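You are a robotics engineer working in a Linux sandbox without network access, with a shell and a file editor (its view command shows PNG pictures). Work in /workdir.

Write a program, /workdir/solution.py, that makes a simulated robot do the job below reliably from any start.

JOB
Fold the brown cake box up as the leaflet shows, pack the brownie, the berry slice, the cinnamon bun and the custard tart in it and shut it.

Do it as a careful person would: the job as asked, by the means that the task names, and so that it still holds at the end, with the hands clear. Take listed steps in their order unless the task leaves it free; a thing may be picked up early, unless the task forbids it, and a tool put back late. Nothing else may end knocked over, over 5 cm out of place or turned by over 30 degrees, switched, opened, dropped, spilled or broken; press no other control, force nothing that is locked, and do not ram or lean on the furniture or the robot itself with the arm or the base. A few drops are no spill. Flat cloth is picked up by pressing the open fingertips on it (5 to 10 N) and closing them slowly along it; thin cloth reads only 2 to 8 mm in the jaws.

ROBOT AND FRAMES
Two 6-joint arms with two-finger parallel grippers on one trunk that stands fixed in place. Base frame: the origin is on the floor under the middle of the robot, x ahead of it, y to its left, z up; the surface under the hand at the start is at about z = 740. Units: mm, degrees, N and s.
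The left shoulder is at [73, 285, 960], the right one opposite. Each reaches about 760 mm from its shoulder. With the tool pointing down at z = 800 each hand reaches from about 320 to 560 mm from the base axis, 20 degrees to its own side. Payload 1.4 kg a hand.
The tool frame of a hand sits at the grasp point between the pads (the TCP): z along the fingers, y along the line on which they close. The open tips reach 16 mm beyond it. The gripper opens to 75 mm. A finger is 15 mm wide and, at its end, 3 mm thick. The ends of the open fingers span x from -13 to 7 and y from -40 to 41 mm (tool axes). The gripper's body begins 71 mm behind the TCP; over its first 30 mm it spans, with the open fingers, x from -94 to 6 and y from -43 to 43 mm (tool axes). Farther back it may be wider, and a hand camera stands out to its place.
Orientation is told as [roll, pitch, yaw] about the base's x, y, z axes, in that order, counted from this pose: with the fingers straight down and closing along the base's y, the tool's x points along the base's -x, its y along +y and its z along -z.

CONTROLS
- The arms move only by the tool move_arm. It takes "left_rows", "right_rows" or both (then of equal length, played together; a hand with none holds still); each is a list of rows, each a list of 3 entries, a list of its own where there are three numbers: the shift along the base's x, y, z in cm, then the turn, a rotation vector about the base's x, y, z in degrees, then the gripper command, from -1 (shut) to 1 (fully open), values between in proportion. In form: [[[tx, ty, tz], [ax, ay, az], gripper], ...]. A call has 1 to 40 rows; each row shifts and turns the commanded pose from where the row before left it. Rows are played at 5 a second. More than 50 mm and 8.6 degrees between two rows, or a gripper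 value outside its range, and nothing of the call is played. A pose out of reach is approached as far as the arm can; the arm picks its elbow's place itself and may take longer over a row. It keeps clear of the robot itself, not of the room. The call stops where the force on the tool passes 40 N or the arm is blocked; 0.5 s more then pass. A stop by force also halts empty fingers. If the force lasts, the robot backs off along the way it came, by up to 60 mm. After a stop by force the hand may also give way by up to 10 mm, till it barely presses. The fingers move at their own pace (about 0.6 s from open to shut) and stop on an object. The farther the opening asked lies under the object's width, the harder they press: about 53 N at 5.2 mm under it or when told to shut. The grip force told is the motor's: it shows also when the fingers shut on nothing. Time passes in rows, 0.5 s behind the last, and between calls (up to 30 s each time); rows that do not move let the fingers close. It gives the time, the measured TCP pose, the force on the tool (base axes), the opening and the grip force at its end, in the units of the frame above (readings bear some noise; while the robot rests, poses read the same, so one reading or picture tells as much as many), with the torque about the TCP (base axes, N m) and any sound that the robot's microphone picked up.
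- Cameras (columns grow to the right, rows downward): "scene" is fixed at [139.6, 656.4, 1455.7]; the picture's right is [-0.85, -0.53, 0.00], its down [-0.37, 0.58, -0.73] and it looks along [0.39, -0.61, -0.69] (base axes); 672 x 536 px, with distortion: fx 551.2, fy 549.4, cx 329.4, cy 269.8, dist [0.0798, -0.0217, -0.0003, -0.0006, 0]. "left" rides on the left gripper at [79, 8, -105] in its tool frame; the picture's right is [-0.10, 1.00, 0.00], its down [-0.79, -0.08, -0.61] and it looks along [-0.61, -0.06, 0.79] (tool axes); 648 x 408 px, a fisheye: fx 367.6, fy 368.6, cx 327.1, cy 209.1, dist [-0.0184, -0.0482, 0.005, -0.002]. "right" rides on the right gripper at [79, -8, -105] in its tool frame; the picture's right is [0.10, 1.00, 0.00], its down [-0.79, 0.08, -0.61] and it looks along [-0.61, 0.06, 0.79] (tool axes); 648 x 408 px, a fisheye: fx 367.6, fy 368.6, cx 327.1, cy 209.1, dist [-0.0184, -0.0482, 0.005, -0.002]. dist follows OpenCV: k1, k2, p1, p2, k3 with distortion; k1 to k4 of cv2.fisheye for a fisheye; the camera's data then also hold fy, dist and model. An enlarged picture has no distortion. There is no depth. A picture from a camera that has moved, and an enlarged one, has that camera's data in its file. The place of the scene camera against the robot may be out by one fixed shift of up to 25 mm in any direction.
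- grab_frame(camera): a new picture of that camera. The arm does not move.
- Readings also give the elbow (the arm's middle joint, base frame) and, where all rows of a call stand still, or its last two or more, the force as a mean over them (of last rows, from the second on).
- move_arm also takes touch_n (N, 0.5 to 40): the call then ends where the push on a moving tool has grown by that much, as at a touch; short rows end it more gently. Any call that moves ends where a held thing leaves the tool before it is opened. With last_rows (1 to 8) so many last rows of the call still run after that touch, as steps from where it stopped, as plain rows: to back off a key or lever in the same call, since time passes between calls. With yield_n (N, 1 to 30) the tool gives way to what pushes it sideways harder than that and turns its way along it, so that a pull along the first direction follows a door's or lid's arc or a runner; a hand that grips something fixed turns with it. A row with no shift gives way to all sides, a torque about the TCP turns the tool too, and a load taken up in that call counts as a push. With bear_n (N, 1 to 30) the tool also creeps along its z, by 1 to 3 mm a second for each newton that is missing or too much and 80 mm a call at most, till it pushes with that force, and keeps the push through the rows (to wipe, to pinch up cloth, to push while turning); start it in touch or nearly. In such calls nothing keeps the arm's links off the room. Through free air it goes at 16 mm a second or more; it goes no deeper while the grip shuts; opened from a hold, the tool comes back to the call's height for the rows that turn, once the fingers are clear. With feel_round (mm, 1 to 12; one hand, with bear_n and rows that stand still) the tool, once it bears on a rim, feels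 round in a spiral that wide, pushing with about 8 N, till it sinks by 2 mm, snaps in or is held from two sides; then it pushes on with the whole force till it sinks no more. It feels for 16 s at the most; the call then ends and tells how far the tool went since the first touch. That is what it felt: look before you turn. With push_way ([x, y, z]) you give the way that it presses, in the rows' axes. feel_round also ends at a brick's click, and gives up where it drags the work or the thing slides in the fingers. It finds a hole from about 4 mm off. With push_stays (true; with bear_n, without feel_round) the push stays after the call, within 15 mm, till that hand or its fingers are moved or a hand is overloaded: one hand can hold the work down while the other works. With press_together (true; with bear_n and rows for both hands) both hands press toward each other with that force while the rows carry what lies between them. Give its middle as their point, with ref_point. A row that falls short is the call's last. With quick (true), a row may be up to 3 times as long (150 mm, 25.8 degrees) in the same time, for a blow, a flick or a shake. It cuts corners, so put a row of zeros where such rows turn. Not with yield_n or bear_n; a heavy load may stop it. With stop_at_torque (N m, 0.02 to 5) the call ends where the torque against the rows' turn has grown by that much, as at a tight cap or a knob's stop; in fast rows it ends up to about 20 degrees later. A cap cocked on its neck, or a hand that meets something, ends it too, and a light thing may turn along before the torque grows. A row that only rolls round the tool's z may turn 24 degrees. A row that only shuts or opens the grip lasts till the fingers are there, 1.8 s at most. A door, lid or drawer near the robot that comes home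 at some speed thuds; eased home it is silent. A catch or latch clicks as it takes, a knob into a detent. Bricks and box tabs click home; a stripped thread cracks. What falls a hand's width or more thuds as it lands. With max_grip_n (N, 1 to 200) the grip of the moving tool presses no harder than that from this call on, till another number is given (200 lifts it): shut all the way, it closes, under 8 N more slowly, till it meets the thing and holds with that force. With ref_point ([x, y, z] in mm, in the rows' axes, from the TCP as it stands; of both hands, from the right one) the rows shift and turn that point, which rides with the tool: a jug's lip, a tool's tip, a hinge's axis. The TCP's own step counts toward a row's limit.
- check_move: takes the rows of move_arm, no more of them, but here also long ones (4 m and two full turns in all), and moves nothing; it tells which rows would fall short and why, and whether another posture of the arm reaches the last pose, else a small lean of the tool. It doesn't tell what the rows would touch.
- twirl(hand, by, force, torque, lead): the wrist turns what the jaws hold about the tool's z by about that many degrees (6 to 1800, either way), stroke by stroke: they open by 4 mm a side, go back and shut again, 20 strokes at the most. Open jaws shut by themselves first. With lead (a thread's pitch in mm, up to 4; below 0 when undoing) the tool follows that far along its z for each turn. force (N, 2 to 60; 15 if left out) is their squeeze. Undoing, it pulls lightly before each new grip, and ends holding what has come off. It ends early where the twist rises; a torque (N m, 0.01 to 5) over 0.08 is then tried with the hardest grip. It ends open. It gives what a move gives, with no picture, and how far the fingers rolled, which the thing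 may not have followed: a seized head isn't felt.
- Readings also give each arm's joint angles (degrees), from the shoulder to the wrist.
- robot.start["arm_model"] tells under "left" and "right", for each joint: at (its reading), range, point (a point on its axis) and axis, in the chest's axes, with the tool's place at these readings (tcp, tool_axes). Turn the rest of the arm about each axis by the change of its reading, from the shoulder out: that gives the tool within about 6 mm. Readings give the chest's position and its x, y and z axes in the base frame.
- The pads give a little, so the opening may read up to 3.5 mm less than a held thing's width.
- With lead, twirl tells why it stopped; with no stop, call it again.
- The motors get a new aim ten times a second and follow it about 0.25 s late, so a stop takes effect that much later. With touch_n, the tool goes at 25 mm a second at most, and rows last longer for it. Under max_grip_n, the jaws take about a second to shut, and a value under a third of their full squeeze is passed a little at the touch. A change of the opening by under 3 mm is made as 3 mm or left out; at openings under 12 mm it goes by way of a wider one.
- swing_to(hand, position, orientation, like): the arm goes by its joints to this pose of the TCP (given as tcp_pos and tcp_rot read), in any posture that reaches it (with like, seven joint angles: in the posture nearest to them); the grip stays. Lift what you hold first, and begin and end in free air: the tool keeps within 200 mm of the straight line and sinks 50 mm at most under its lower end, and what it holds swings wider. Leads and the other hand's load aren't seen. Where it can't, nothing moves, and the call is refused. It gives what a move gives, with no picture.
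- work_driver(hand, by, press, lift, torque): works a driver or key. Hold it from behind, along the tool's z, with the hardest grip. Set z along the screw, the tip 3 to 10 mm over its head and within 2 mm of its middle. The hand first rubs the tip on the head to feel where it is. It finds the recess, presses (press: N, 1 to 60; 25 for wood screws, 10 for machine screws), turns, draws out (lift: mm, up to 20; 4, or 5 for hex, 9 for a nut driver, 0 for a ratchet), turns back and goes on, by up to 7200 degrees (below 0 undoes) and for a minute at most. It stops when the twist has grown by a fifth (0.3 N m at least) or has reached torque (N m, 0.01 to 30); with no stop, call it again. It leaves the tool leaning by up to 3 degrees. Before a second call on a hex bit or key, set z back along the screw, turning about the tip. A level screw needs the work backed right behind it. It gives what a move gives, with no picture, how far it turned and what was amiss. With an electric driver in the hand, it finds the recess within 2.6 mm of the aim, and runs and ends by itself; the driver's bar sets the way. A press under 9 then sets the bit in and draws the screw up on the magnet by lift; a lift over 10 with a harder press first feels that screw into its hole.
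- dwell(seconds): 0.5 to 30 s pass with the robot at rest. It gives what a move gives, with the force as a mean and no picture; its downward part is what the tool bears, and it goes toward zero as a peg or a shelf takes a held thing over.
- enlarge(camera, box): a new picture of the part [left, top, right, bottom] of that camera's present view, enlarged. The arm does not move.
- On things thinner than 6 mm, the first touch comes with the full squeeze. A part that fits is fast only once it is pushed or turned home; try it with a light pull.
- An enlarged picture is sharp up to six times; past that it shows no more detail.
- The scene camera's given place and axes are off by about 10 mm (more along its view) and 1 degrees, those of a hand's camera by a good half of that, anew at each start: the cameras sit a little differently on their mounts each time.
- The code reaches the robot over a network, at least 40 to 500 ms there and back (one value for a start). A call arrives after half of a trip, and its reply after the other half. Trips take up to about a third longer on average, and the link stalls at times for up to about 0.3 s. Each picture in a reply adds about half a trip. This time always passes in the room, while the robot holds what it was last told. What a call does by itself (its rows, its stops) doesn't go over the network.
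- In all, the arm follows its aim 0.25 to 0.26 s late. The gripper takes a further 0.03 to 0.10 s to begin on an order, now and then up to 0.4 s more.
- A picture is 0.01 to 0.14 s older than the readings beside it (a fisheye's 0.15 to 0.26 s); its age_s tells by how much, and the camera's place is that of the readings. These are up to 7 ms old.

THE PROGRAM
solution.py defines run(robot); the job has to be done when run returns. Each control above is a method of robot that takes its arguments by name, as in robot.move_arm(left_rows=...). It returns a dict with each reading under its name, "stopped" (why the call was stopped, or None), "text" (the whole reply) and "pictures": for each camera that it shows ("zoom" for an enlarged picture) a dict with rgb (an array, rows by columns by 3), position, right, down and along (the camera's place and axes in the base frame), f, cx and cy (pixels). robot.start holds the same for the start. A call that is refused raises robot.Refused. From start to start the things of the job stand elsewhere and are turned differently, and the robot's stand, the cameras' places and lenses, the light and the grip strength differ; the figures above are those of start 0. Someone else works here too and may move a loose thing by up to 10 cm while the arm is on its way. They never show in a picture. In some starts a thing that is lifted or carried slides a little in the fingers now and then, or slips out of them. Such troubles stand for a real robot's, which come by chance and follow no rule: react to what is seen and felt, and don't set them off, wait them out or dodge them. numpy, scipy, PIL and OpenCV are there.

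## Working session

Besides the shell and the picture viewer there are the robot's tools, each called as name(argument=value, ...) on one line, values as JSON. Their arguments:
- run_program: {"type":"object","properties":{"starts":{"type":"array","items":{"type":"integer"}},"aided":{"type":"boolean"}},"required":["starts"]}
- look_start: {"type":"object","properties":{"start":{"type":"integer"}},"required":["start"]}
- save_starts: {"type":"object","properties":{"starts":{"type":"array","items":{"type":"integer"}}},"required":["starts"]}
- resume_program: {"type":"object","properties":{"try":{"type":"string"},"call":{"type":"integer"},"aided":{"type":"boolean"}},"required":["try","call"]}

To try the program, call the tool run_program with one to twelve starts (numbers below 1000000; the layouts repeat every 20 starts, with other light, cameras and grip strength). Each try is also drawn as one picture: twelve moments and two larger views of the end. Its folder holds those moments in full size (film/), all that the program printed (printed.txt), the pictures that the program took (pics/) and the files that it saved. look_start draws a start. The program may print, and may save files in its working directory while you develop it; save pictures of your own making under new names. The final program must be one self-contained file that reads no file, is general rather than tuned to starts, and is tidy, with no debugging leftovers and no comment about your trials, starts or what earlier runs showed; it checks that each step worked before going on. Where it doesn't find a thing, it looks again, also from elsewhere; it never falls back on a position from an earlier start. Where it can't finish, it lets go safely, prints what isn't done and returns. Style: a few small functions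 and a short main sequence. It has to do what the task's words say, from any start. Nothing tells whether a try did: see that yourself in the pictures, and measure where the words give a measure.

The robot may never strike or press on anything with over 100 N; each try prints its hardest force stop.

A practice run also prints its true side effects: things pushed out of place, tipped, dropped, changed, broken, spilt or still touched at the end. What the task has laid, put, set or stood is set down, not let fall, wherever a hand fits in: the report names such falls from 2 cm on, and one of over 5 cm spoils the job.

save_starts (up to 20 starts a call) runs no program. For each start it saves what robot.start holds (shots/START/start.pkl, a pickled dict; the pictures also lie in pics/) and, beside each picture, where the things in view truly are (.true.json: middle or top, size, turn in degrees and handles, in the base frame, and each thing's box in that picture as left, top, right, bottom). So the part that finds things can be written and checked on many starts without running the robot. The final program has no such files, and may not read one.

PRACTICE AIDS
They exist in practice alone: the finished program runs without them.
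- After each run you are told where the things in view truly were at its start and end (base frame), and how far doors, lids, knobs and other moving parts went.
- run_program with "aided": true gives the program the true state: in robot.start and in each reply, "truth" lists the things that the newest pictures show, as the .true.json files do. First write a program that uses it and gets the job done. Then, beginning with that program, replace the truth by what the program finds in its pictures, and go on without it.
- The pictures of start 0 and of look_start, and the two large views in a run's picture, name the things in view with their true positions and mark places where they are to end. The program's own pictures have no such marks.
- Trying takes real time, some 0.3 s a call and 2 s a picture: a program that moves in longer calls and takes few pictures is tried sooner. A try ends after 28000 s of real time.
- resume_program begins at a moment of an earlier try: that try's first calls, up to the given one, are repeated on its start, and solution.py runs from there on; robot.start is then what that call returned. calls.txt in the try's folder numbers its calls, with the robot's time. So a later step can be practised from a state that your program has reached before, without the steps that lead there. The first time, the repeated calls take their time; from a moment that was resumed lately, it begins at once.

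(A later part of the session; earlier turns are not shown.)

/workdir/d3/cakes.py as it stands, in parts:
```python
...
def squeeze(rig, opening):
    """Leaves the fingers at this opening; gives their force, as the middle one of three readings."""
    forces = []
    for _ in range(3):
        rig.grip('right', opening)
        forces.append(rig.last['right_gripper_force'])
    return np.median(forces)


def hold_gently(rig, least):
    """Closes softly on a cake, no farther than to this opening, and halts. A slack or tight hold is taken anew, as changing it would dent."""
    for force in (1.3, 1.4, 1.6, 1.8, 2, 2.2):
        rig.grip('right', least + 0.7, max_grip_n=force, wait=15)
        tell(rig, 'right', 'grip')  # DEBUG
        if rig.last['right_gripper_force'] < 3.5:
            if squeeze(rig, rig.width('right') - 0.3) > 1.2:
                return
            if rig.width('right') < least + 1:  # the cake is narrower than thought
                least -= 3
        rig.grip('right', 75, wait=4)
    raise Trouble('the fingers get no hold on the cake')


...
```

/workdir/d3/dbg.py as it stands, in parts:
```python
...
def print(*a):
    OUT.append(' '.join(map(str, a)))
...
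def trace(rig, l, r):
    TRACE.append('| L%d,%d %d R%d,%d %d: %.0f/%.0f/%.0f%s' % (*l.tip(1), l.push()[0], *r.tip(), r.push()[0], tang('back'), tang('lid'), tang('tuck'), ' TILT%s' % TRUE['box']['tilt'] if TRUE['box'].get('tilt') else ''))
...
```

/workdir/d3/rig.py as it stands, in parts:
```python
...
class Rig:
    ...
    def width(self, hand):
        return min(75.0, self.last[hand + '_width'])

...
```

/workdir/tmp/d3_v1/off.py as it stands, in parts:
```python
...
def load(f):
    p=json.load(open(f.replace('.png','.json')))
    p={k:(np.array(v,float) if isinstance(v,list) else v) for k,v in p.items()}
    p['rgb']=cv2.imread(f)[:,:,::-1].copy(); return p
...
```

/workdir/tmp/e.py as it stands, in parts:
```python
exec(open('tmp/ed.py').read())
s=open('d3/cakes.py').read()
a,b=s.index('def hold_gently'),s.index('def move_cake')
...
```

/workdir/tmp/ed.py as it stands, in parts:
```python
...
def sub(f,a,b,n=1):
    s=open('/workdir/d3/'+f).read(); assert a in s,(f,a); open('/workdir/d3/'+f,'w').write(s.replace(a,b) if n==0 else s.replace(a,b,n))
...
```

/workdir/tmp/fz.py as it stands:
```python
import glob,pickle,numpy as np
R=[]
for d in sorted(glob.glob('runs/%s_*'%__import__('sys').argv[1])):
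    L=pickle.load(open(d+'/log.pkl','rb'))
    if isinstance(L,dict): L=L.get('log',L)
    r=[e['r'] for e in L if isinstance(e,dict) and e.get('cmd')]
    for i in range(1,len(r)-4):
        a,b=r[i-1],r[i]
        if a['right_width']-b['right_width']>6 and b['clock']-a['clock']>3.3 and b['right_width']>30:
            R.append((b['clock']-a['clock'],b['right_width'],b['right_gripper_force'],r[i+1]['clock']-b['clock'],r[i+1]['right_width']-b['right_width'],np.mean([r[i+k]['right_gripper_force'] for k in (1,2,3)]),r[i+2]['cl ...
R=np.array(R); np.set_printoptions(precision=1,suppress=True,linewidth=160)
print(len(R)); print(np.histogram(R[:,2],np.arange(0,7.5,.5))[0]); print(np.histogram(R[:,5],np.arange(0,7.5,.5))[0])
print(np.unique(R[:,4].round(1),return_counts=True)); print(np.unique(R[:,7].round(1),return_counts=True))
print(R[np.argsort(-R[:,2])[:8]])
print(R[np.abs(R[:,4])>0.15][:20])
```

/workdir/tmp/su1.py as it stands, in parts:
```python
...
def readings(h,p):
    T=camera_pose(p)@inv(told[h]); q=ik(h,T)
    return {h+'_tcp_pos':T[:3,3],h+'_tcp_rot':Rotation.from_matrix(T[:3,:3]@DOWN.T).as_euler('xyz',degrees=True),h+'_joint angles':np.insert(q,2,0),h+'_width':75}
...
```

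run_program(starts=[400,383,376,389], aided=true)

```text
start 400: the program ran to its end; ended at 1183 s after 645 calls; force stops 0; side effects: none; picture: runs/134_start400/film.png
truly, at the start (base frame, mm): brown cake box middle [326.0, 50.0, 741.0], turned -36.0 degrees; brownie middle [448.0, -179.0, 759.0], turned -60.0 degrees; brown cake box inside top [327.0, 51.0, 743.0], turned -36.0 degrees; berry slice middle [490.0, -258.0, 759.0], turned -66.0 degrees; cinnamon bun middle [365.0, -223.0, 761.0], turned -43.0 degrees; custard tart middle [407.0, -300.0, 759.0], turned -63.0 degrees; brown cake box front wall middle [258.0, -46.0, 741.0], turned to -0.0 degrees (shut 90.0, open 0.0); brown cake box wall top middle [241.0, -69.0, 741.0], turned to -0.0 degrees (shut 90.0, open 0.0); brown cake box left front ear middle [167.0, 20.0, 741.0], turned to -0.0 degrees (shut 90.0, open 0.0); brown cake box left side middle [235.0, 115.0, 741.0], turned to 0.0 degrees (shut 90.0, open 0.0); brown cake box inner wall middle [224.0, -92.0, 741.0], turned to 0.0 degrees (shut 90.0, open 0.0); serving slate middle [428.0, -240.0, 744.0], turned -63.0 degrees; brown cake box right front ear middle [349.0, -111.0, 741.0], turned to -0.0 degrees (shut 90.0, open 0.0); brown cake box right side middle [417.0, -16.0, 741.0], turned to 0.0 degrees (shut 90.0, open 0.0); brown cake box back wall middle [395.0, 145.0, 741.0], turned to -0.0 degrees (shut 90.0, open 0.0); brown cake box left back ear middle [304.0, 210.0, 741.0], turned to 0.0 degrees (shut 90.0, open 0.0)
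truly, at the end (base frame, mm): brown cake box middle [326.0, 50.0, 741.0], turned -36.0 degrees; brownie middle [447.0, -172.0, 759.0], turned -60.0 degrees; brown cake box inside top [327.0, 51.0, 743.0], turned -36.0 degrees; berry slice middle [489.0, -256.0, 759.0], turned -65.0 degrees; cinnamon bun middle [360.0, -220.0, 761.0], turned -46.0 degrees; custard tart middle [401.0, -311.0, 759.0], turned -63.0 degrees; serving slate middle [428.0, -240.0, 744.0], turned -63.0 degrees; brown cake box right front ear middle [349.0, -111.0, 741.0], turned to -0.0 degrees (shut 90.0, open 0.0); brown cake box inner wall middle [224.0, -92.0, 741.0], turned to 0.0 degrees (shut 90.0, open 0.0); brown cake box wall top middle [241.0, -69.0, 741.0], turned to -0.0 degrees (shut 90.0, open 0.0); brown cake box front wall middle [258.0, -46.0, 741.0], turned to -0.0 degrees (shut 90.0, open 0.0); brown cake box right side middle [417.0, -16.0, 741.0], turned to 0.0 degrees (shut 90.0, open 0.0); brown cake box left lid wing middle [379.0, 298.0, 741.0], turned to 0.0 degrees (shut 90.0, open 0.0); brown cake box left front ear middle [167.0, 20.0, 741.0], turned to -0.0 degrees (shut 90.0, open 0.0); brown cake box left back ear middle [304.0, 210.0, 741.0], turned to 0.0 degrees (shut 90.0, open 0.0); brown cake box lid flap middle [523.0, 323.0, 741.0], turned to 0.0 degrees (shut 90.0, open 0.0)
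truly, parts that move: brown cake box front wall turns from 90 (shut) to 0 (open) degrees: -0 at the start, -0 to -0 on the way, -0 at the end; brown cake box wall top turns from 90 (shut) to 0 (open) degrees: -0 at the start, -0 to -0 on the way, -0 at the end; brown cake box left front ear turns from 90 (shut) to 0 (open) degrees: -0 at the start, -0 to -0 on the way, -0 at the end; brown cake box left side turns from 90 (shut) to 0 (open) degrees: 0 at the start, 0 to 0 on the way, 0 at the end; brown cake box inner wall turns from 90 (shut) to 0 (open) degrees: 0 at the start, 0 to 0 on the way, 0 at the end; brown cake box right front ear turns from 90 (shut) to 0 (open) degrees: -0 at the start, -0 to -0 on the way, -0 at the end; brown cake box right side turns from 90 (shut) to 0 (open) degrees: 0 at the start, 0 to 0 on the way, 0 at the end; brown cake box back wall turns from 90 (shut) to 0 (open) degrees: -0 at the start, -0 to -0 on the way, -0 at the end
| 0 retries

start 383: the program ran to its end; ended at 963 s after 614 calls; force stops 0; side effects: brownie was let fall 4 cm into its place; berry slice was let fall 4 cm into its place; picture: runs/134_start383/film.png
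truly, at the start (base frame, mm): brown cake box middle [283.0, -35.0, 741.0], turned -13.0 degrees; brownie middle [447.0, -247.0, 759.0], turned -48.0 degrees; brown cake box inside top [284.0, -34.0, 743.0], turned -13.0 degrees; berry slice middle [503.0, -316.0, 759.0], turned -54.0 degrees; cinnamon bun middle [374.0, -307.0, 761.0], turned -31.0 degrees; custard tart middle [430.0, -374.0, 759.0], turned -51.0 degrees; brown cake box left side middle [174.0, -11.0, 741.0], turned to 0.0 degrees (shut 90.0, open 0.0); brown cake box back wall middle [309.0, 79.0, 741.0], turned to -0.0 degrees (shut 90.0, open 0.0); brown cake box right side middle [393.0, -60.0, 741.0], turned to 0.0 degrees (shut 90.0, open 0.0); brown cake box front wall middle [258.0, -150.0, 741.0], turned to -0.0 degrees (shut 90.0, open 0.0); brown cake box wall top middle [251.0, -178.0, 741.0], turned to -0.0 degrees (shut 90.0, open 0.0); brown cake box left back ear middle [200.0, 103.0, 741.0], turned to 0.0 degrees (shut 90.0, open 0.0); brown cake box left front ear middle [148.0, -125.0, 741.0], turned to -0.0 degrees (shut 90.0, open 0.0); brown cake box right back ear middle [418.0, 54.0, 741.0], turned to 0.0 degrees (shut 90.0, open 0.0); serving slate middle [439.0, -311.0, 744.0], turned -51.0 degrees; brown cake box right front ear middle [367.0, -174.0, 741.0], turned to -0.0 degrees (shut 90.0, open 0.0)
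truly, at the end (base frame, mm): brown cake box middle [283.0, -35.0, 741.0], turned -13.0 degrees; brownie middle [446.0, -248.0, 759.0], turned -49.0 degrees; brown cake box inside top [284.0, -34.0, 743.0], turned -13.0 degrees; berry slice middle [503.0, -317.0, 759.0], turned -56.0 degrees; cinnamon bun middle [367.0, -307.0, 761.0], turned -27.0 degrees; custard tart middle [429.0, -377.0, 759.0], turned -49.0 degrees; serving slate middle [439.0, -311.0, 744.0], turned -51.0 degrees; brown cake box right front ear middle [367.0, -174.0, 741.0], turned to -0.0 degrees (shut 90.0, open 0.0); brown cake box inner wall middle [245.0, -206.0, 741.0], turned to 0.0 degrees (shut 90.0, open 0.0); brown cake box wall top middle [251.0, -178.0, 741.0], turned to -0.0 degrees (shut 90.0, open 0.0); brown cake box front wall middle [258.0, -150.0, 741.0], turned to -0.0 degrees (shut 90.0, open 0.0); brown cake box lid flap middle [357.0, 293.0, 741.0], turned to 0.0 degrees (shut 90.0, open 0.0); brown cake box right side middle [393.0, -60.0, 741.0], turned to 0.0 degrees (shut 90.0, open 0.0); brown cake box left lid wing middle [235.0, 214.0, 741.0], turned to 0.0 degrees (shut 90.0, open 0.0); brown cake box left front ear middle [148.0, -125.0, 741.0], turned to -0.0 degrees (shut 90.0, open 0.0); brown cake box lid middle [334.0, 189.0, 741.0], turned to 0.0 degrees (shut 90.0, open 0.0)
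truly, parts that move: brown cake box left side turns from 90 (shut) to 0 (open) degrees: 0 at the start, 0 to 0 on the way, 0 at the end; brown cake box back wall turns from 90 (shut) to 0 (open) degrees: -0 at the start, -0 to -0 on the way, -0 at the end; brown cake box right side turns from 90 (shut) to 0 (open) degrees: 0 at the start, 0 to 0 on the way, 0 at the end; brown cake box front wall turns from 90 (shut) to 0 (open) degrees: -0 at the start, -0 to -0 on the way, -0 at the end; brown cake box wall top turns from 90 (shut) to 0 (open) degrees: -0 at the start, -0 to -0 on the way, -0 at the end; brown cake box left back ear turns from 90 (shut) to 0 (open) degrees: 0 at the start, 0 to 0 on the way, 0 at the end; brown cake box left front ear turns from 90 (shut) to 0 (open) degrees: -0 at the start, -0 to -0 on the way, -0 at the end; brown cake box right back ear turns from 90 (shut) to 0 (open) degrees: 0 at the start, 0 to 0 on the way, 0 at the end
| 0 retries

start 376: the program ran to its end; ended at 971 s after 642 calls; force stops 0; side effects: none; picture: runs/134_start376/film.png
truly, at the start (base frame, mm): brown cake box middle [338.0, 130.0, 741.0], turned -20.0 degrees; brownie middle [301.0, -254.0, 759.0], turned 14.0 degrees; brown cake box inside top [339.0, 131.0, 743.0], turned -20.0 degrees; berry slice middle [388.0, -236.0, 759.0], turned 8.0 degrees; cinnamon bun middle [320.0, -346.0, 761.0], turned 31.0 degrees; custard tart middle [406.0, -327.0, 759.0], turned 11.0 degrees; brown cake box wall top middle [289.0, -8.0, 741.0], turned to -0.0 degrees (shut 90.0, open 0.0); brown cake box front wall middle [299.0, 19.0, 741.0], turned to -0.0 degrees (shut 90.0, open 0.0); brown cake box inner wall middle [280.0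, -35.0, 741.0], turned to 0.0 degrees (shut 90.0, open 0.0); serving slate middle [354.0, -290.0, 744.0], turned 11.0 degrees; brown cake box left front ear middle [193.0, 57.0, 741.0], turned to -0.0 degrees (shut 90.0, open 0.0); brown cake box right front ear middle [404.0, -19.0, 741.0], turned to -0.0 degrees (shut 90.0, open 0.0); brown cake box left side middle [233.0, 168.0, 741.0], turned to 0.0 degrees (shut 90.0, open 0.0); brown cake box right side middle [444.0, 92.0, 741.0], turned to 0.0 degrees (shut 90.0, open 0.0); brown cake box back wall middle [378.0, 240.0, 741.0], turned to -0.0 degrees (shut 90.0, open 0.0); brown cake box left back ear middle [272.0, 277.0, 741.0], turned to 0.0 degrees (shut 90.0, open 0.0)
truly, at the end (base frame, mm): brown cake box middle [338.0, 130.0, 741.0], turned -20.0 degrees; brownie middle [299.0, -244.0, 759.0], turned 14.0 degrees; brown cake box inside top [339.0, 131.0, 743.0], turned -20.0 degrees; berry slice middle [388.0, -240.0, 759.0], turned 9.0 degrees; cinnamon bun middle [312.0, -353.0, 761.0], turned 33.0 degrees; custard tart middle [404.0, -330.0, 759.0], turned 11.0 degrees; serving slate middle [354.0, -290.0, 744.0], turned 11.0 degrees; brown cake box left lid wing middle [320.0, 383.0, 741.0], turned to 0.0 degrees (shut 90.0, open 0.0); brown cake box right front ear middle [404.0, -19.0, 741.0], turned to -0.0 degrees (shut 90.0, open 0.0); brown cake box lid flap middle [451.0, 447.0, 741.0], turned to 0.0 degrees (shut 90.0, open 0.0); brown cake box inner wall middle [280.0, -35.0, 741.0], turned to 0.0 degrees (shut 90.0, open 0.0); brown cake box wall top middle [289.0, -8.0, 741.0], turned to -0.0 degrees (shut 90.0, open 0.0); brown cake box lid middle [415.0, 346.0, 741.0], turned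 to 0.0 degrees (shut 90.0, open 0.0); brown cake box left back ear middle [272.0, 277.0, 741.0], turned to 0.0 degrees (shut 90.0, open 0.0); brown cake box front wall middle [299.0, 19.0, 741.0], turned to -0.0 degrees (shut 90.0, open 0.0); brown cake box back wall middle [378.0, 240.0, 741.0], turned to -0.0 degrees (shut 90.0, open 0.0)
truly, parts that move: brown cake box wall top turns from 90 (shut) to 0 (open) degrees: -0 at the start, -0 to -0 on the way, -0 at the end; brown cake box front wall turns from 90 (shut) to 0 (open) degrees: -0 at the start, -0 to -0 on the way, -0 at the end; brown cake box inner wall turns from 90 (shut) to 0 (open) degrees: 0 at the start, 0 to 0 on the way, 0 at the end; brown cake box left front ear turns from 90 (shut) to 0 (open) degrees: -0 at the start, -0 to -0 on the way, -0 at the end; brown cake box right front ear turns from 90 (shut) to 0 (open) degrees: -0 at the start, -0 to -0 on the way, -0 at the end; brown cake box left side turns from 90 (shut) to 0 (open) degrees: 0 at the start, 0 to 0 on the way, 0 at the end; brown cake box right side turns from 90 (shut) to 0 (open) degrees: 0 at the start, 0 to 0 on the way, 0 at the end; brown cake box back wall turns from 90 (shut) to 0 (open) degrees: -0 at the start, -0 to -0 on the way, -0 at the end
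| 0 retries

start 389: the program ran to its end; ended at 868 s after 581 calls; force stops 0; side effects: custard tart broken; brownie was let fall 3 cm into its place; picture: runs/134_start389/film.png
truly, at the start (base frame, mm): brown cake box middle [364.0, 199.0, 741.0], turned 18.0 degrees; brownie middle [397.0, -235.0, 759.0], turned -59.0 degrees; brown cake box inside top [363.0, 201.0, 743.0], turned 18.0 degrees; berry slice middle [439.0, -313.0, 759.0], turned -65.0 degrees; cinnamon bun middle [314.0, -279.0, 761.0], turned -42.0 degrees; custard tart middle [356.0, -356.0, 759.0], turned -62.0 degrees; serving slate middle [377.0, -296.0, 744.0], turned -62.0 degrees; brown cake box left front ear middle [294.0, 53.0, 741.0], turned to -0.0 degrees (shut 90.0, open 0.0); brown cake box left side middle [257.0, 164.0, 741.0], turned to 0.0 degrees (shut 90.0, open 0.0); brown cake box front wall middle [400.0, 88.0, 741.0], turned to -0.0 degrees (shut 90.0, open 0.0); brown cake box wall top middle [409.0, 61.0, 741.0], turned to -0.0 degrees (shut 90.0, open 0.0); brown cake box inner wall middle [418.0, 34.0, 741.0], turned to 0.0 degrees (shut 90.0, open 0.0); brown cake box left back ear middle [221.0, 275.0, 741.0], turned to 0.0 degrees (shut 90.0, open 0.0); brown cake box back wall middle [327.0, 311.0, 741.0], turned to -0.0 degrees (shut 90.0, open 0.0); brown cake box right front ear middle [507.0, 123.0, 741.0], turned to -0.0 degrees (shut 90.0, open 0.0); brown cake box right side middle [470.0, 234.0, 741.0], turned to 0.0 degrees (shut 90.0, open 0.0)
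truly, at the end (base frame, mm): brown cake box middle [364.0, 199.0, 741.0], turned 18.0 degrees; brownie middle [398.0, -235.0, 759.0], turned -59.0 degrees; brown cake box inside top [363.0, 201.0, 743.0], turned 18.0 degrees; berry slice middle [439.0, -316.0, 759.0], turned -64.0 degrees; cinnamon bun middle [312.0, -279.0, 761.0], turned -49.0 degrees; custard tart middle [349.0, -357.0, 759.0], turned -68.0 degrees; serving slate middle [377.0, -296.0, 744.0], turned -62.0 degrees; brown cake box lid flap middle [259.0, 519.0, 741.0], turned to 0.0 degrees (shut 90.0, open 0.0); brown cake box lid middle [292.0, 417.0, 741.0], turned to 0.0 degrees (shut 90.0, open 0.0); brown cake box right lid wing middle [388.0, 452.0, 741.0], turned to 0.0 degrees (shut 90.0, open 0.0); brown cake box left lid wing middle [194.0, 389.0, 741.0], turned to 0.0 degrees (shut 90.0, open 0.0); brown cake box back wall middle [327.0, 311.0, 741.0], turned to -0.0 degrees (shut 90.0, open 0.0); brown cake box right back ear middle [434.0, 345.0, 741.0], turned to 0.0 degrees (shut 90.0, open 0.0); brown cake box left back ear middle [221.0, 275.0, 741.0], turned to 0.0 degrees (shut 90.0, open 0.0); brown cake box inner wall middle [418.0, 34.0, 741.0], turned to 0.0 degrees (shut 90.0, open 0.0); brown cake box left front ear middle [294.0, 53.0, 741.0], turned to -0.0 degrees (shut 90.0, open 0.0)
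truly, parts that move: brown cake box left front ear turns from 90 (shut) to 0 (open) degrees: -0 at the start, -0 to -0 on the way, -0 at the end; brown cake box left side turns from 90 (shut) to 0 (open) degrees: 0 at the start, 0 to 0 on the way, 0 at the end; brown cake box front wall turns from 90 (shut) to 0 (open) degrees: -0 at the start, -0 to -0 on the way, -0 at the end; brown cake box wall top turns from 90 (shut) to 0 (open) degrees: -0 at the start, -0 to -0 on the way, -0 at the end; brown cake box inner wall turns from 90 (shut) to 0 (open) degrees: 0 at the start, 0 to 0 on the way, 0 at the end; brown cake box left back ear turns from 90 (shut) to 0 (open) degrees: 0 at the start, 0 to 0 on the way, 0 at the end; brown cake box back wall turns from 90 (shut) to 0 (open) degrees: -0 at the start, -0 to -0 on the way, -0 at the end; brown cake box right front ear turns from 90 (shut) to 0 (open) degrees: -0 at the start, -0 to -0 on the way, -0 at the end
| 0 retries
```

```bash
cd /workdir && sed -i "s/runs\/122_\*'/runs\/%s_*'%__import__('sys').argv[1]/; s/\[:22\]/[:8]/" tmp/fz.py && python3 tmp/fz.py 134; for d in runs/134_*; do echo $d lifts $(grep -c '^H' $d/trace.txt) closings $(grep -c '^  grip' $d/trace.txt); grep Another $d/trace.txt; grep -E '^H.* [0-9.]+/0\.[0-2]$' $d/trace.txt; done
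```

```text
165
[ 2 13 20 49 36 28 14  3  0  0  0  0  0  0]
[ 0 10 23 62 37 23 10  0  0  0  0  0  0  0]
(array([-0.2, -0.1,  0. ,  0.2,  0.4, 28.5]), array([  3,   1, 158,   1,   1,   1]))
(array([-28.5,  -0.2,   0. ,   0.2]), array([  1,   1, 162,   1]))
[[  4.1  46.4   3.8   1.8   0.    3.4   0.8   0.  389. ]
 [  5.4  46.4   3.6   1.8  28.5   2.    5.4 -28.5 389. ]
 [  3.7  46.4   3.6   2.8  -0.1   2.6   1.2   0.  400. ]
 [  5.2  46.4   3.4   0.8   0.    3.1   0.8   0.  389. ]
 [  5.3  46.7   3.3   0.9   0.    3.    0.8   0.  389. ]
 [  5.6  46.    3.2   0.9   0.    2.7   1.    0.  383. ]
 [  5.5  46.    3.2   1.    0.    3.2   0.9   0.  383. ]
 [  5.3  46.4   3.1   0.9   0.    2.1   0.8   0.  376. ]]
[[  5.3  46.4   2.5   0.9  -0.2   2.6   0.8   0.  376. ]
 [  5.6  46.6   2.5   0.9  -0.2   2.2   1.    0.2 383. ]
 [  5.4  48.7   0.9   0.9   0.2   1.4   0.9  -0.2 383. ]
 [  3.5  46.4   3.    2.5  -0.2   2.5   0.9   0.  383. ]
 [  5.4  46.4   3.6   1.8  28.5   2.    5.4 -28.5 389. ]
 [  3.5  45.2   0.1   2.4   0.4   1.5   0.9   0.  389. ]]
runs/134_start376 lifts 40 closings 41
runs/134_start383 lifts 39 closings 42
H bro 47.5/2.0 44.9/0.1 44.9/0.1 44.9/0.1
H ber 53.3/2.0 51.0/0.2 50.8/0.0 50.8/0.0
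runs/134_start389 lifts 33 closings 47
H bro 47.5/1.8 49.4/0.5 45.2/0.1 44.8/0.1
runs/134_start400 lifts 40 closings 44
```

```bash
cd /workdir && grep -E '^H|^  grip' runs/134_start389/trace.txt | sed -E 's/  grip.* w([0-9./]+) F.*/g\1/' | tr '\n' ' ' | sed 's/H /\nH /g' | cut -c1-140; echo; python3 - <<'EOF'
import glob,numpy as np
for run in ('122','134'):
  n=0;ch=[]
  for r in sorted(glob.glob('runs/%s_*'%run)):
    for l in open(r+'/trace.txt'):
        w=l.split()
        if w and w[0]=='H':
            a=np.array([list(map(float,t.split('/'))) for t in w[2:]]); n+=1
            if np.ptp(a[:,0])>0.6 or a[-1,1]<0.5: ch.append(r[-3:]+' '+l.strip())
  print(run,n,len(ch)); print(*ch,sep='\n')
EOF
```

```text
g47.5/2.0 
H bro 47.5/2.1 47.5/2.3 47.5/1.9 47.5/1.9 g47.5/2.0 
H bro 47.5/1.9 47.5/2.2 47.5/2.2 47.5/2.0 g47.5/2.3 
H bro 47.5/1.8 49.4/0.5 45.2/0.1 44.8/0.1 g53.6/1.8 
H ber 53.6/1.9 53.6/2.0 53.6/2.2 53.6/2.0 g53.6/1.5 
H ber 53.6/2.3 53.6/1.2 53.6/1.6 53.6/1.5 g52.4/2.4 
H ber 52.4/2.0 52.4/2.8 52.4/2.6 52.4/1.8 g52.8/2.1 
H ber 52.8/2.0 52.8/1.4 52.8/2.1 52.8/2.3 g52.4/2.3 
H ber 52.4/2.5 52.4/2.4 52.4/2.7 52.4/1.8 g51.3/2.9 
H ber 51.3/3.0 51.3/3.1 51.3/3.5 51.3/3.1 g53.6/2.2 
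H ber 53.6/2.5 53.6/3.4 53.6/1.7 53.6/1.4 g53.6/1.5 
H ber 53.6/1.6 53.6/1.6 53.6/1.1 53.6/1.3 g53.6/1.8 
H ber 53.6/1.6 53.6/2.1 53.6/2.2 53.6/1.8 g53.6/1.3 
H ber 53.6/1.7 53.6/2.2 53.6/1.6 53.6/1.6 g51.3/0.7 g46.4/3.4 
H cin 46.4/3.6 46.4/3.3 46.4/3.8 46.4/3.6 g50.9/0.8 g50.9/0.8 g46.7/3.3 
H cin 46.7/2.8 46.7/2.8 46.7/3.2 46.7/3.1 g49.4/1.6 
H cin 49.4/1.9 49.4/1.8 49.4/1.3 49.4/1.8 g51.3/0.3 g51.3/0.5 g46.7/3.1 
H cin 46.7/2.9 46.7/2.7 46.7/3.7 46.7/2.7 g49.0/1.5 
H cin 49.0/1.5 49.0/1.5 49.0/1.4 49.0/1.7 g46.4/3.6 g46.4/2.9 
H cin 46.4/3.3 46.4/2.8 46.4/3.1 46.4/3.1 g46.4/3.4 
H cin 46.4/3.2 46.4/3.5 46.4/3.4 46.4/3.2 g46.4/3.0 
H cin 46.4/3.1 46.4/2.3 46.4/3.8 46.4/3.2 g51.3/0.8 g51.3/1.2 g51.3/1.0 g47.1/2.6 
H cin 47.1/3.0 47.1/2.1 47.1/2.5 47.1/2.3 g51.3/0.9 g50.9/0.9 g47.5/2.7 
H cin 47.5/2.5 47.5/2.4 47.5/2.5 47.5/2.7 g51.3/1.7 g48.3/2.3 g47.5/1.7 
H cus 47.5/1.6 47.5/0.8 47.5/1.3 47.5/1.8 g45.6/1.6 
H cus 45.6/1.7 45.6/1.4 45.6/0.9 45.6/1.7 g46.7/0.9 g46.0/1.5 
H cus 46.0/1.5 46.0/1.1 46.0/1.2 46.0/1.3 g44.1/2.2 
H cus 44.1/2.0 44.1/2.1 44.1/2.1 44.1/2.0 g44.5/1.8 
H cus 44.5/1.4 44.5/2.1 44.5/1.8 44.5/1.5 g44.5/1.7 
H cus 44.5/2.1 44.5/1.6 44.5/1.9 44.5/1.6 g44.5/1.7 
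H cus 44.5/2.2 44.5/1.9 44.5/1.8 44.5/2.2 g44.5/2.1 
H cus 44.5/1.7 44.5/1.5 44.5/1.6 44.5/1.8 g44.5/1.6 
H cus 44.5/1.9 44.5/1.3 44.5/2.1 44.5/1.8 g46.0/1.6 
H cus 46.0/1.4 46.0/0.8 46.0/0.9 46.0/0.9 

122 164 4
348 H bro 50.0/1.4 49.6/0.2 49.6/0.0 49.6/0.0
352 H bro 47.3/2.3 48.1/0.1 45.2/0.0 47.3/0.1
375 H ber 41.4/1.7 41.8/2.1 38.9/0.0 38.9/0.2
376 H bro 47.5/1.4 47.7/2.0 47.3/0.0 47.3/0.0
134 152 3
383 H bro 47.5/2.0 44.9/0.1 44.9/0.1 44.9/0.1
383 H ber 53.3/2.0 51.0/0.2 50.8/0.0 50.8/0.0
389 H bro 47.5/1.8 49.4/0.5 45.2/0.1 44.8/0.1
```

```bash
cd /workdir && cat > tmp/tart.py <<'EOF'
import glob,pickle,numpy as np,sys
from scipy.spatial.transform import Rotation as Ro
np.set_printoptions(precision=1,suppress=True,linewidth=170)
def rows(d,name):
    L=pickle.load(open(d+'/log.pkl','rb')); out=[]
    for e in L:
        if not e.get('cmd'): continue
        r=e['r']; t=[x for x in r.get('truth',[]) if x.get('name')==name]
        if t and np.linalg.norm(np.subtract(t[0]['centre'] if 'centre' in t[0] else t[0]['middle'],r['right_tcp_pos']))<25: out.append((r,t[0]))
    return out
if __name__=='__main__':
    R=rows('runs/134_start389','custard tart'); print(R[0][1])
    for i,(r,t) in enumerate(R[:22]): print(r['clock'],r['right_tcp_pos'],r['right_tcp_rot'],r['right_width'],r['right_gripper_force'],r['right_ft_force'],t['centre'],t.get('tilt'))
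    for d in sorted(glob.glob('runs/13[34]_*')+glob.glob('runs/122_*')):
        R=rows(d,'custard tart')
        if R:
            H=[(r['right_width'],r['right_gripper_force']) for r,t in R if r['right_width']<54]; r,t=[x for x in R if x[0]['right_width']<54][0]
            M=Ro.from_euler('z',r['right_tcp_rot'][2],degrees=True).as_matrix()
            print(d[5:],np.subtract(r['right_tcp_pos'],t['centre'])@M,r['right_tcp_rot'],'rel yaw %.0f'%((r['right_tcp_rot'][2]-t['yaw'])%90),np.median(H,0),r['right_ft_force'])
EOF
python3 tmp/tart.py; ls runs/134_start389/c*.jpg | tail -2;  ls runs/133_start376/c*.jpg | tail -1
```

```text
{'name': 'custard tart', 'centre': [356.0, -356.0, 759.0], 'size': [54.0, 54.0, 22.0], 'yaw': -62.0, 'tilt': 0, 'foot_top_z': [748.0, 770.0]}
637.2 [348.0, -351.9, 769.2] [1.3, -5.7, -13.1] 74.9 0.0 [0.1, 0.0, 1.3] [356.0, -356.0, 759.0] 0
642.4 [348.8, -352.6, 768.0] [1.1, -5.9, -13.0] 51.3 1.7 [0.7, 0.1, 0.7] [356.0, -358.0, 759.0] 0
643.2 [348.8, -352.6, 768.0] [1.1, -5.9, -13.0] 51.3 1.0 [0.3, 0.3, 0.8] [356.0, -358.0, 759.0] 0
644.0 [348.8, -352.6, 768.0] [1.1, -5.9, -13.0] 51.3 0.8 [0.1, 0.6, 0.0] [356.0, -358.0, 759.0] 0
644.9 [348.8, -352.6, 768.0] [1.1, -5.9, -13.0] 51.3 1.7 [0.1, 0.7, 0.6] [356.0, -358.0, 759.0] 0
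646.7 [348.8, -352.7, 768.0] [1.1, -5.9, -13.0] 74.9 0.0 [0.1, 0.5, 0.4] [356.0, -358.0, 759.0] 0
651.9 [348.9, -352.8, 768.0] [1.1, -6.0, -13.0] 48.3 2.3 [-0.2, 0.2, 0.9] [356.0, -358.0, 759.0] 0
653.2 [348.8, -352.9, 768.0] [1.1, -6.0, -13.0] 48.3 0.9 [0.6, 0.7, 0.4] [356.0, -358.0, 759.0] 0
653.8 [348.8, -352.9, 768.0] [1.1, -6.0, -13.0] 48.3 0.8 [-0.1, 0.6, -0.1] [356.0, -358.0, 759.0] 0
654.6 [348.2, -352.4, 768.9] [1.3, -5.7, -13.0] 48.3 1.3 [-0.7, 1.6, -0.6] [355.0, -357.0, 759.0] 0
655.4 [348.2, -352.4, 768.9] [1.3, -5.7, -13.0] 48.3 1.0 [-0.2, 0.2, -0.3] [355.0, -357.0, 759.0] 0
657.2 [348.5, -351.9, 768.5] [1.2, -5.7, -12.9] 74.9 0.0 [0.2, -0.3, -1.1] [355.0, -357.0, 759.0] 0
662.6 [348.6, -351.8, 768.6] [1.4, -5.7, -13.0] 47.5 1.7 [1.0, -0.3, -0.7] [355.0, -357.0, 759.0] 0
663.5 [348.6, -351.8, 768.6] [1.4, -5.7, -13.0] 47.5 1.6 [0.7, -0.2, 0.9] [355.0, -357.0, 759.0] 0
664.3 [348.6, -351.8, 768.6] [1.4, -5.7, -13.0] 47.5 1.2 [0.2, -0.5, 0.3] [355.0, -357.0, 759.0] 0
665.1 [348.6, -351.8, 768.6] [1.4, -5.7, -13.0] 47.5 1.6 [-1.2, -0.5, 0.0] [355.0, -357.0, 759.0] 0
666.7 [348.8, -351.2, 812.7] [1.4, -5.6, -13.0] 47.5 0.8 [0.2, 0.5, -1.1] [355.0, -357.0, 802.0] 0
668.1 [347.9, -351.9, 814.6] [1.0, -5.9, -13.5] 47.5 1.3 [1.8, 0.2, -0.7] [354.0, -358.0, 805.0] 0
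668.9 [347.8, -352.1, 814.5] [1.0, -5.9, -13.6] 47.5 1.8 [0.7, 0.5, -0.4] [354.0, -358.0, 805.0] 0
669.7 [347.8, -352.1, 814.5] [1.0, -5.9, -13.6] 47.5 2.2 [-0.2, -0.6, -0.3] [354.0, -358.0, 805.0] 0
670.5 [347.8, -352.1, 814.5] [1.0, -5.9, -13.6] 47.5 1.0 [1.4, 0.3, 0.0] [354.0, -358.0, 805.0] 0
672.0 [347.0, -352.7, 777.2] [1.0, -5.8, -13.6] 47.5 1.2 [-0.2, 0.7, 1.6] [354.0, -358.0, 768.0] 0
133_start376 [-5.6  0.8 13.1] [-0.4, 2.4, -43.0] rel yaw 36 [51.1  0.9] [0.3, -0.7, 0.5]
133_start383 [-4.7  0.  11.4] [2.8, -10.6, -2.1] rel yaw 50 [46.6  2.7] [-1.1, -0.4, -0.7]
133_start400 [2.9 6.7 9.2] [-0.1, -2.2, -110.9] rel yaw 42 [48.6  1.9] [-0.4, -0.2, 0.5]
134_start376 [-3.6 -2.3 11.9] [-2.5, -9.5, -103.1] rel yaw 66 [46.4  2.2] [-0.8, 0.3, 0.5]
134_start383 [-9.1 -1.8 15.4] [-0.2, -46.7, 73.1] rel yaw 34 [46.4  2.4] [0.2, -0.1, 0.8]
134_start389 [-8.2  3.6  9. ] [1.1, -5.9, -13.0] rel yaw 50 [44.5  1.7] [0.7, 0.1, 0.7]
134_start400 [-11.7   1.4   5.6] [6.0, -41.7, 51.3] rel yaw 24 [46.4  2.4] [0.1, 0.3, 0.1]
runs/134_start389/c415.jpg
runs/134_start389/c418.jpg
runs/133_start376/c270.jpg
```

```bash
cd /workdir && grep -nE ' 65[0-4]\.[0-9] s' runs/134_start389/calls.txt; cat > tmp/halt.py <<'EOF'
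OFF = 0.3
def run(robot):
    s = robot.start
    print(s['clock'], s['right_width'], s['right_gripper_force'])
    g = (s['right_width'] + OFF) / 37.5 - 1
    for dz in (0, 0, 0, 1, -1):
        s = robot.move_arm(right_rows=[[[0, 0, dz], [0, 0, 0], g]])
        print(s['clock'], s['right_width'], s['right_gripper_force'], s['stopped'])
EOF
cp tmp/halt.py solution.py; python3 - <<'EOF'
import pickle
L=pickle.load(open('runs/134_start389/log.pkl','rb'))
for e in L:
    if e.get('cmd') and 651<e['r']['clock']<654: print(e['r']['clock'],[l for l in e['r']['text'].split('\n') if not l.startswith(('left','right','chest','clock'))])
EOF
```

```text
421:421 651.9 s move_arm
422:422 653.2 s move_arm
423:423 653.8 s move_arm
424:424 654.6 s move_arm
651.9 []
653.2 []
653.8 ['stopped in row 1 (right hand): the held thing left the tool; the commanded pose is now the measured one']
```

resume_program(try="134_start389", call=421)

```text
start 389: the program ran to its end; ended at 657 s after 5 calls; force stops 0; side effects: custard tart is still touched; brownie was let fall 3 cm into its place; picture: runs/135_start389/film.png
truly, at the start (base frame, mm): brown cake box middle [364.0, 199.0, 741.0], turned 18.0 degrees; brownie middle [397.0, -235.0, 759.0], turned -59.0 degrees; brown cake box inside top [363.0, 201.0, 743.0], turned 18.0 degrees; berry slice middle [439.0, -313.0, 759.0], turned -65.0 degrees; cinnamon bun middle [314.0, -279.0, 761.0], turned -42.0 degrees; custard tart middle [356.0, -356.0, 759.0], turned -62.0 degrees; serving slate middle [377.0, -296.0, 744.0], turned -62.0 degrees; brown cake box left front ear middle [294.0, 53.0, 741.0], turned to -0.0 degrees (shut 90.0, open 0.0); brown cake box left side middle [257.0, 164.0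, 741.0], turned to 0.0 degrees (shut 90.0, open 0.0); brown cake box front wall middle [400.0, 88.0, 741.0], turned to -0.0 degrees (shut 90.0, open 0.0); brown cake box wall top middle [409.0, 61.0, 741.0], turned to -0.0 degrees (shut 90.0, open 0.0); brown cake box inner wall middle [418.0, 34.0, 741.0], turned to 0.0 degrees (shut 90.0, open 0.0); brown cake box left back ear middle [221.0, 275.0, 741.0], turned to 0.0 degrees (shut 90.0, open 0.0); brown cake box back wall middle [327.0, 311.0, 741.0], turned to -0.0 degrees (shut 90.0, open 0.0); brown cake box right front ear middle [507.0, 123.0, 741.0], turned to -0.0 degrees (shut 90.0, open 0.0); brown cake box right side middle [470.0, 234.0, 741.0], turned to 0.0 degrees (shut 90.0, open 0.0)
truly, at the end (base frame, mm): brown cake box middle [364.0, 199.0, 741.0], turned 18.0 degrees; brownie middle [398.0, -235.0, 759.0], turned -59.0 degrees; brown cake box inside top [363.0, 201.0, 743.0], turned 18.0 degrees; berry slice middle [439.0, -316.0, 759.0], turned -64.0 degrees; cinnamon bun middle [312.0, -279.0, 761.0], turned -49.0 degrees; custard tart middle [355.0, -358.0, 760.0], turned -63.0 degrees; serving slate middle [377.0, -296.0, 744.0], turned -62.0 degrees; brown cake box lid flap middle [259.0, 519.0, 741.0], turned to 0.0 degrees (shut 90.0, open 0.0); brown cake box lid middle [292.0, 417.0, 741.0], turned to 0.0 degrees (shut 90.0, open 0.0); brown cake box right lid wing middle [388.0, 452.0, 741.0], turned to 0.0 degrees (shut 90.0, open 0.0); brown cake box left lid wing middle [194.0, 389.0, 741.0], turned to 0.0 degrees (shut 90.0, open 0.0); brown cake box back wall middle [327.0, 311.0, 741.0], turned to -0.0 degrees (shut 90.0, open 0.0); brown cake box right back ear middle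 [434.0, 345.0, 741.0], turned to 0.0 degrees (shut 90.0, open 0.0); brown cake box left back ear middle [221.0, 275.0, 741.0], turned to 0.0 degrees (shut 90.0, open 0.0); brown cake box inner wall middle [418.0, 34.0, 741.0], turned to 0.0 degrees (shut 90.0, open 0.0); brown cake box left front ear middle [294.0, 53.0, 741.0], turned to -0.0 degrees (shut 90.0, open 0.0)
truly, parts that move: brown cake box left front ear turns from 90 (shut) to 0 (open) degrees: -0 at the start, -0 to -0 on the way, -0 at the end; brown cake box left side turns from 90 (shut) to 0 (open) degrees: 0 at the start, 0 to 0 on the way, 0 at the end; brown cake box front wall turns from 90 (shut) to 0 (open) degrees: -0 at the start, -0 to -0 on the way, -0 at the end; brown cake box wall top turns from 90 (shut) to 0 (open) degrees: -0 at the start, -0 to -0 on the way, -0 at the end; brown cake box inner wall turns from 90 (shut) to 0 (open) degrees: 0 at the start, 0 to 0 on the way, 0 at the end; brown cake box left back ear turns from 90 (shut) to 0 (open) degrees: 0 at the start, 0 to 0 on the way, 0 at the end; brown cake box back wall turns from 90 (shut) to 0 (open) degrees: -0 at the start, -0 to -0 on the way, -0 at the end; brown cake box right front ear turns from 90 (shut) to 0 (open) degrees: -0 at the start, -0 to -0 on the way, -0 at the end
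651.9 48.3 2.2
653.2 51.7 2.1 None
654.5 46.7 2.2 stopped in row 1 (right hand): the held thing left the tool; the commanded pose is now the measured one
655.3 46.7 3.2 None
656.1 46.7 2.5 None
656.9 46.7 3.3 None
```

```bash
cd /workdir && python3 - <<'EOF'
exec(open('tmp/ed.py').read())
sub('cakes.py', '''gives their force, as the middle one of three readings."""''', '''gives their force, as the middle one of three readings, or 0 if they give way."""''')
sub('cakes.py', "        forces.append(rig.last['right_gripper_force'])\n", "        if rig.width('right') > opening + 1:\n            print('  gave way', opening, rig.width('right'))  # DEBUG\n            return 0\n        forces.append(rig.last['right_gripper_force'])\n")
sub('cakes.py', "if squeeze(rig, rig.width('right') - 0.3) > 1.2:", "if squeeze(rig, rig.width('right') + 0.3) > 1.2:  # a small step may be made as 3 mm, so it is asked outward")
EOF
d3/mk.sh carry.py sides.py flaps.py front.py lid.py cakes.py close.py e5.py
```

```text
(no output)
```

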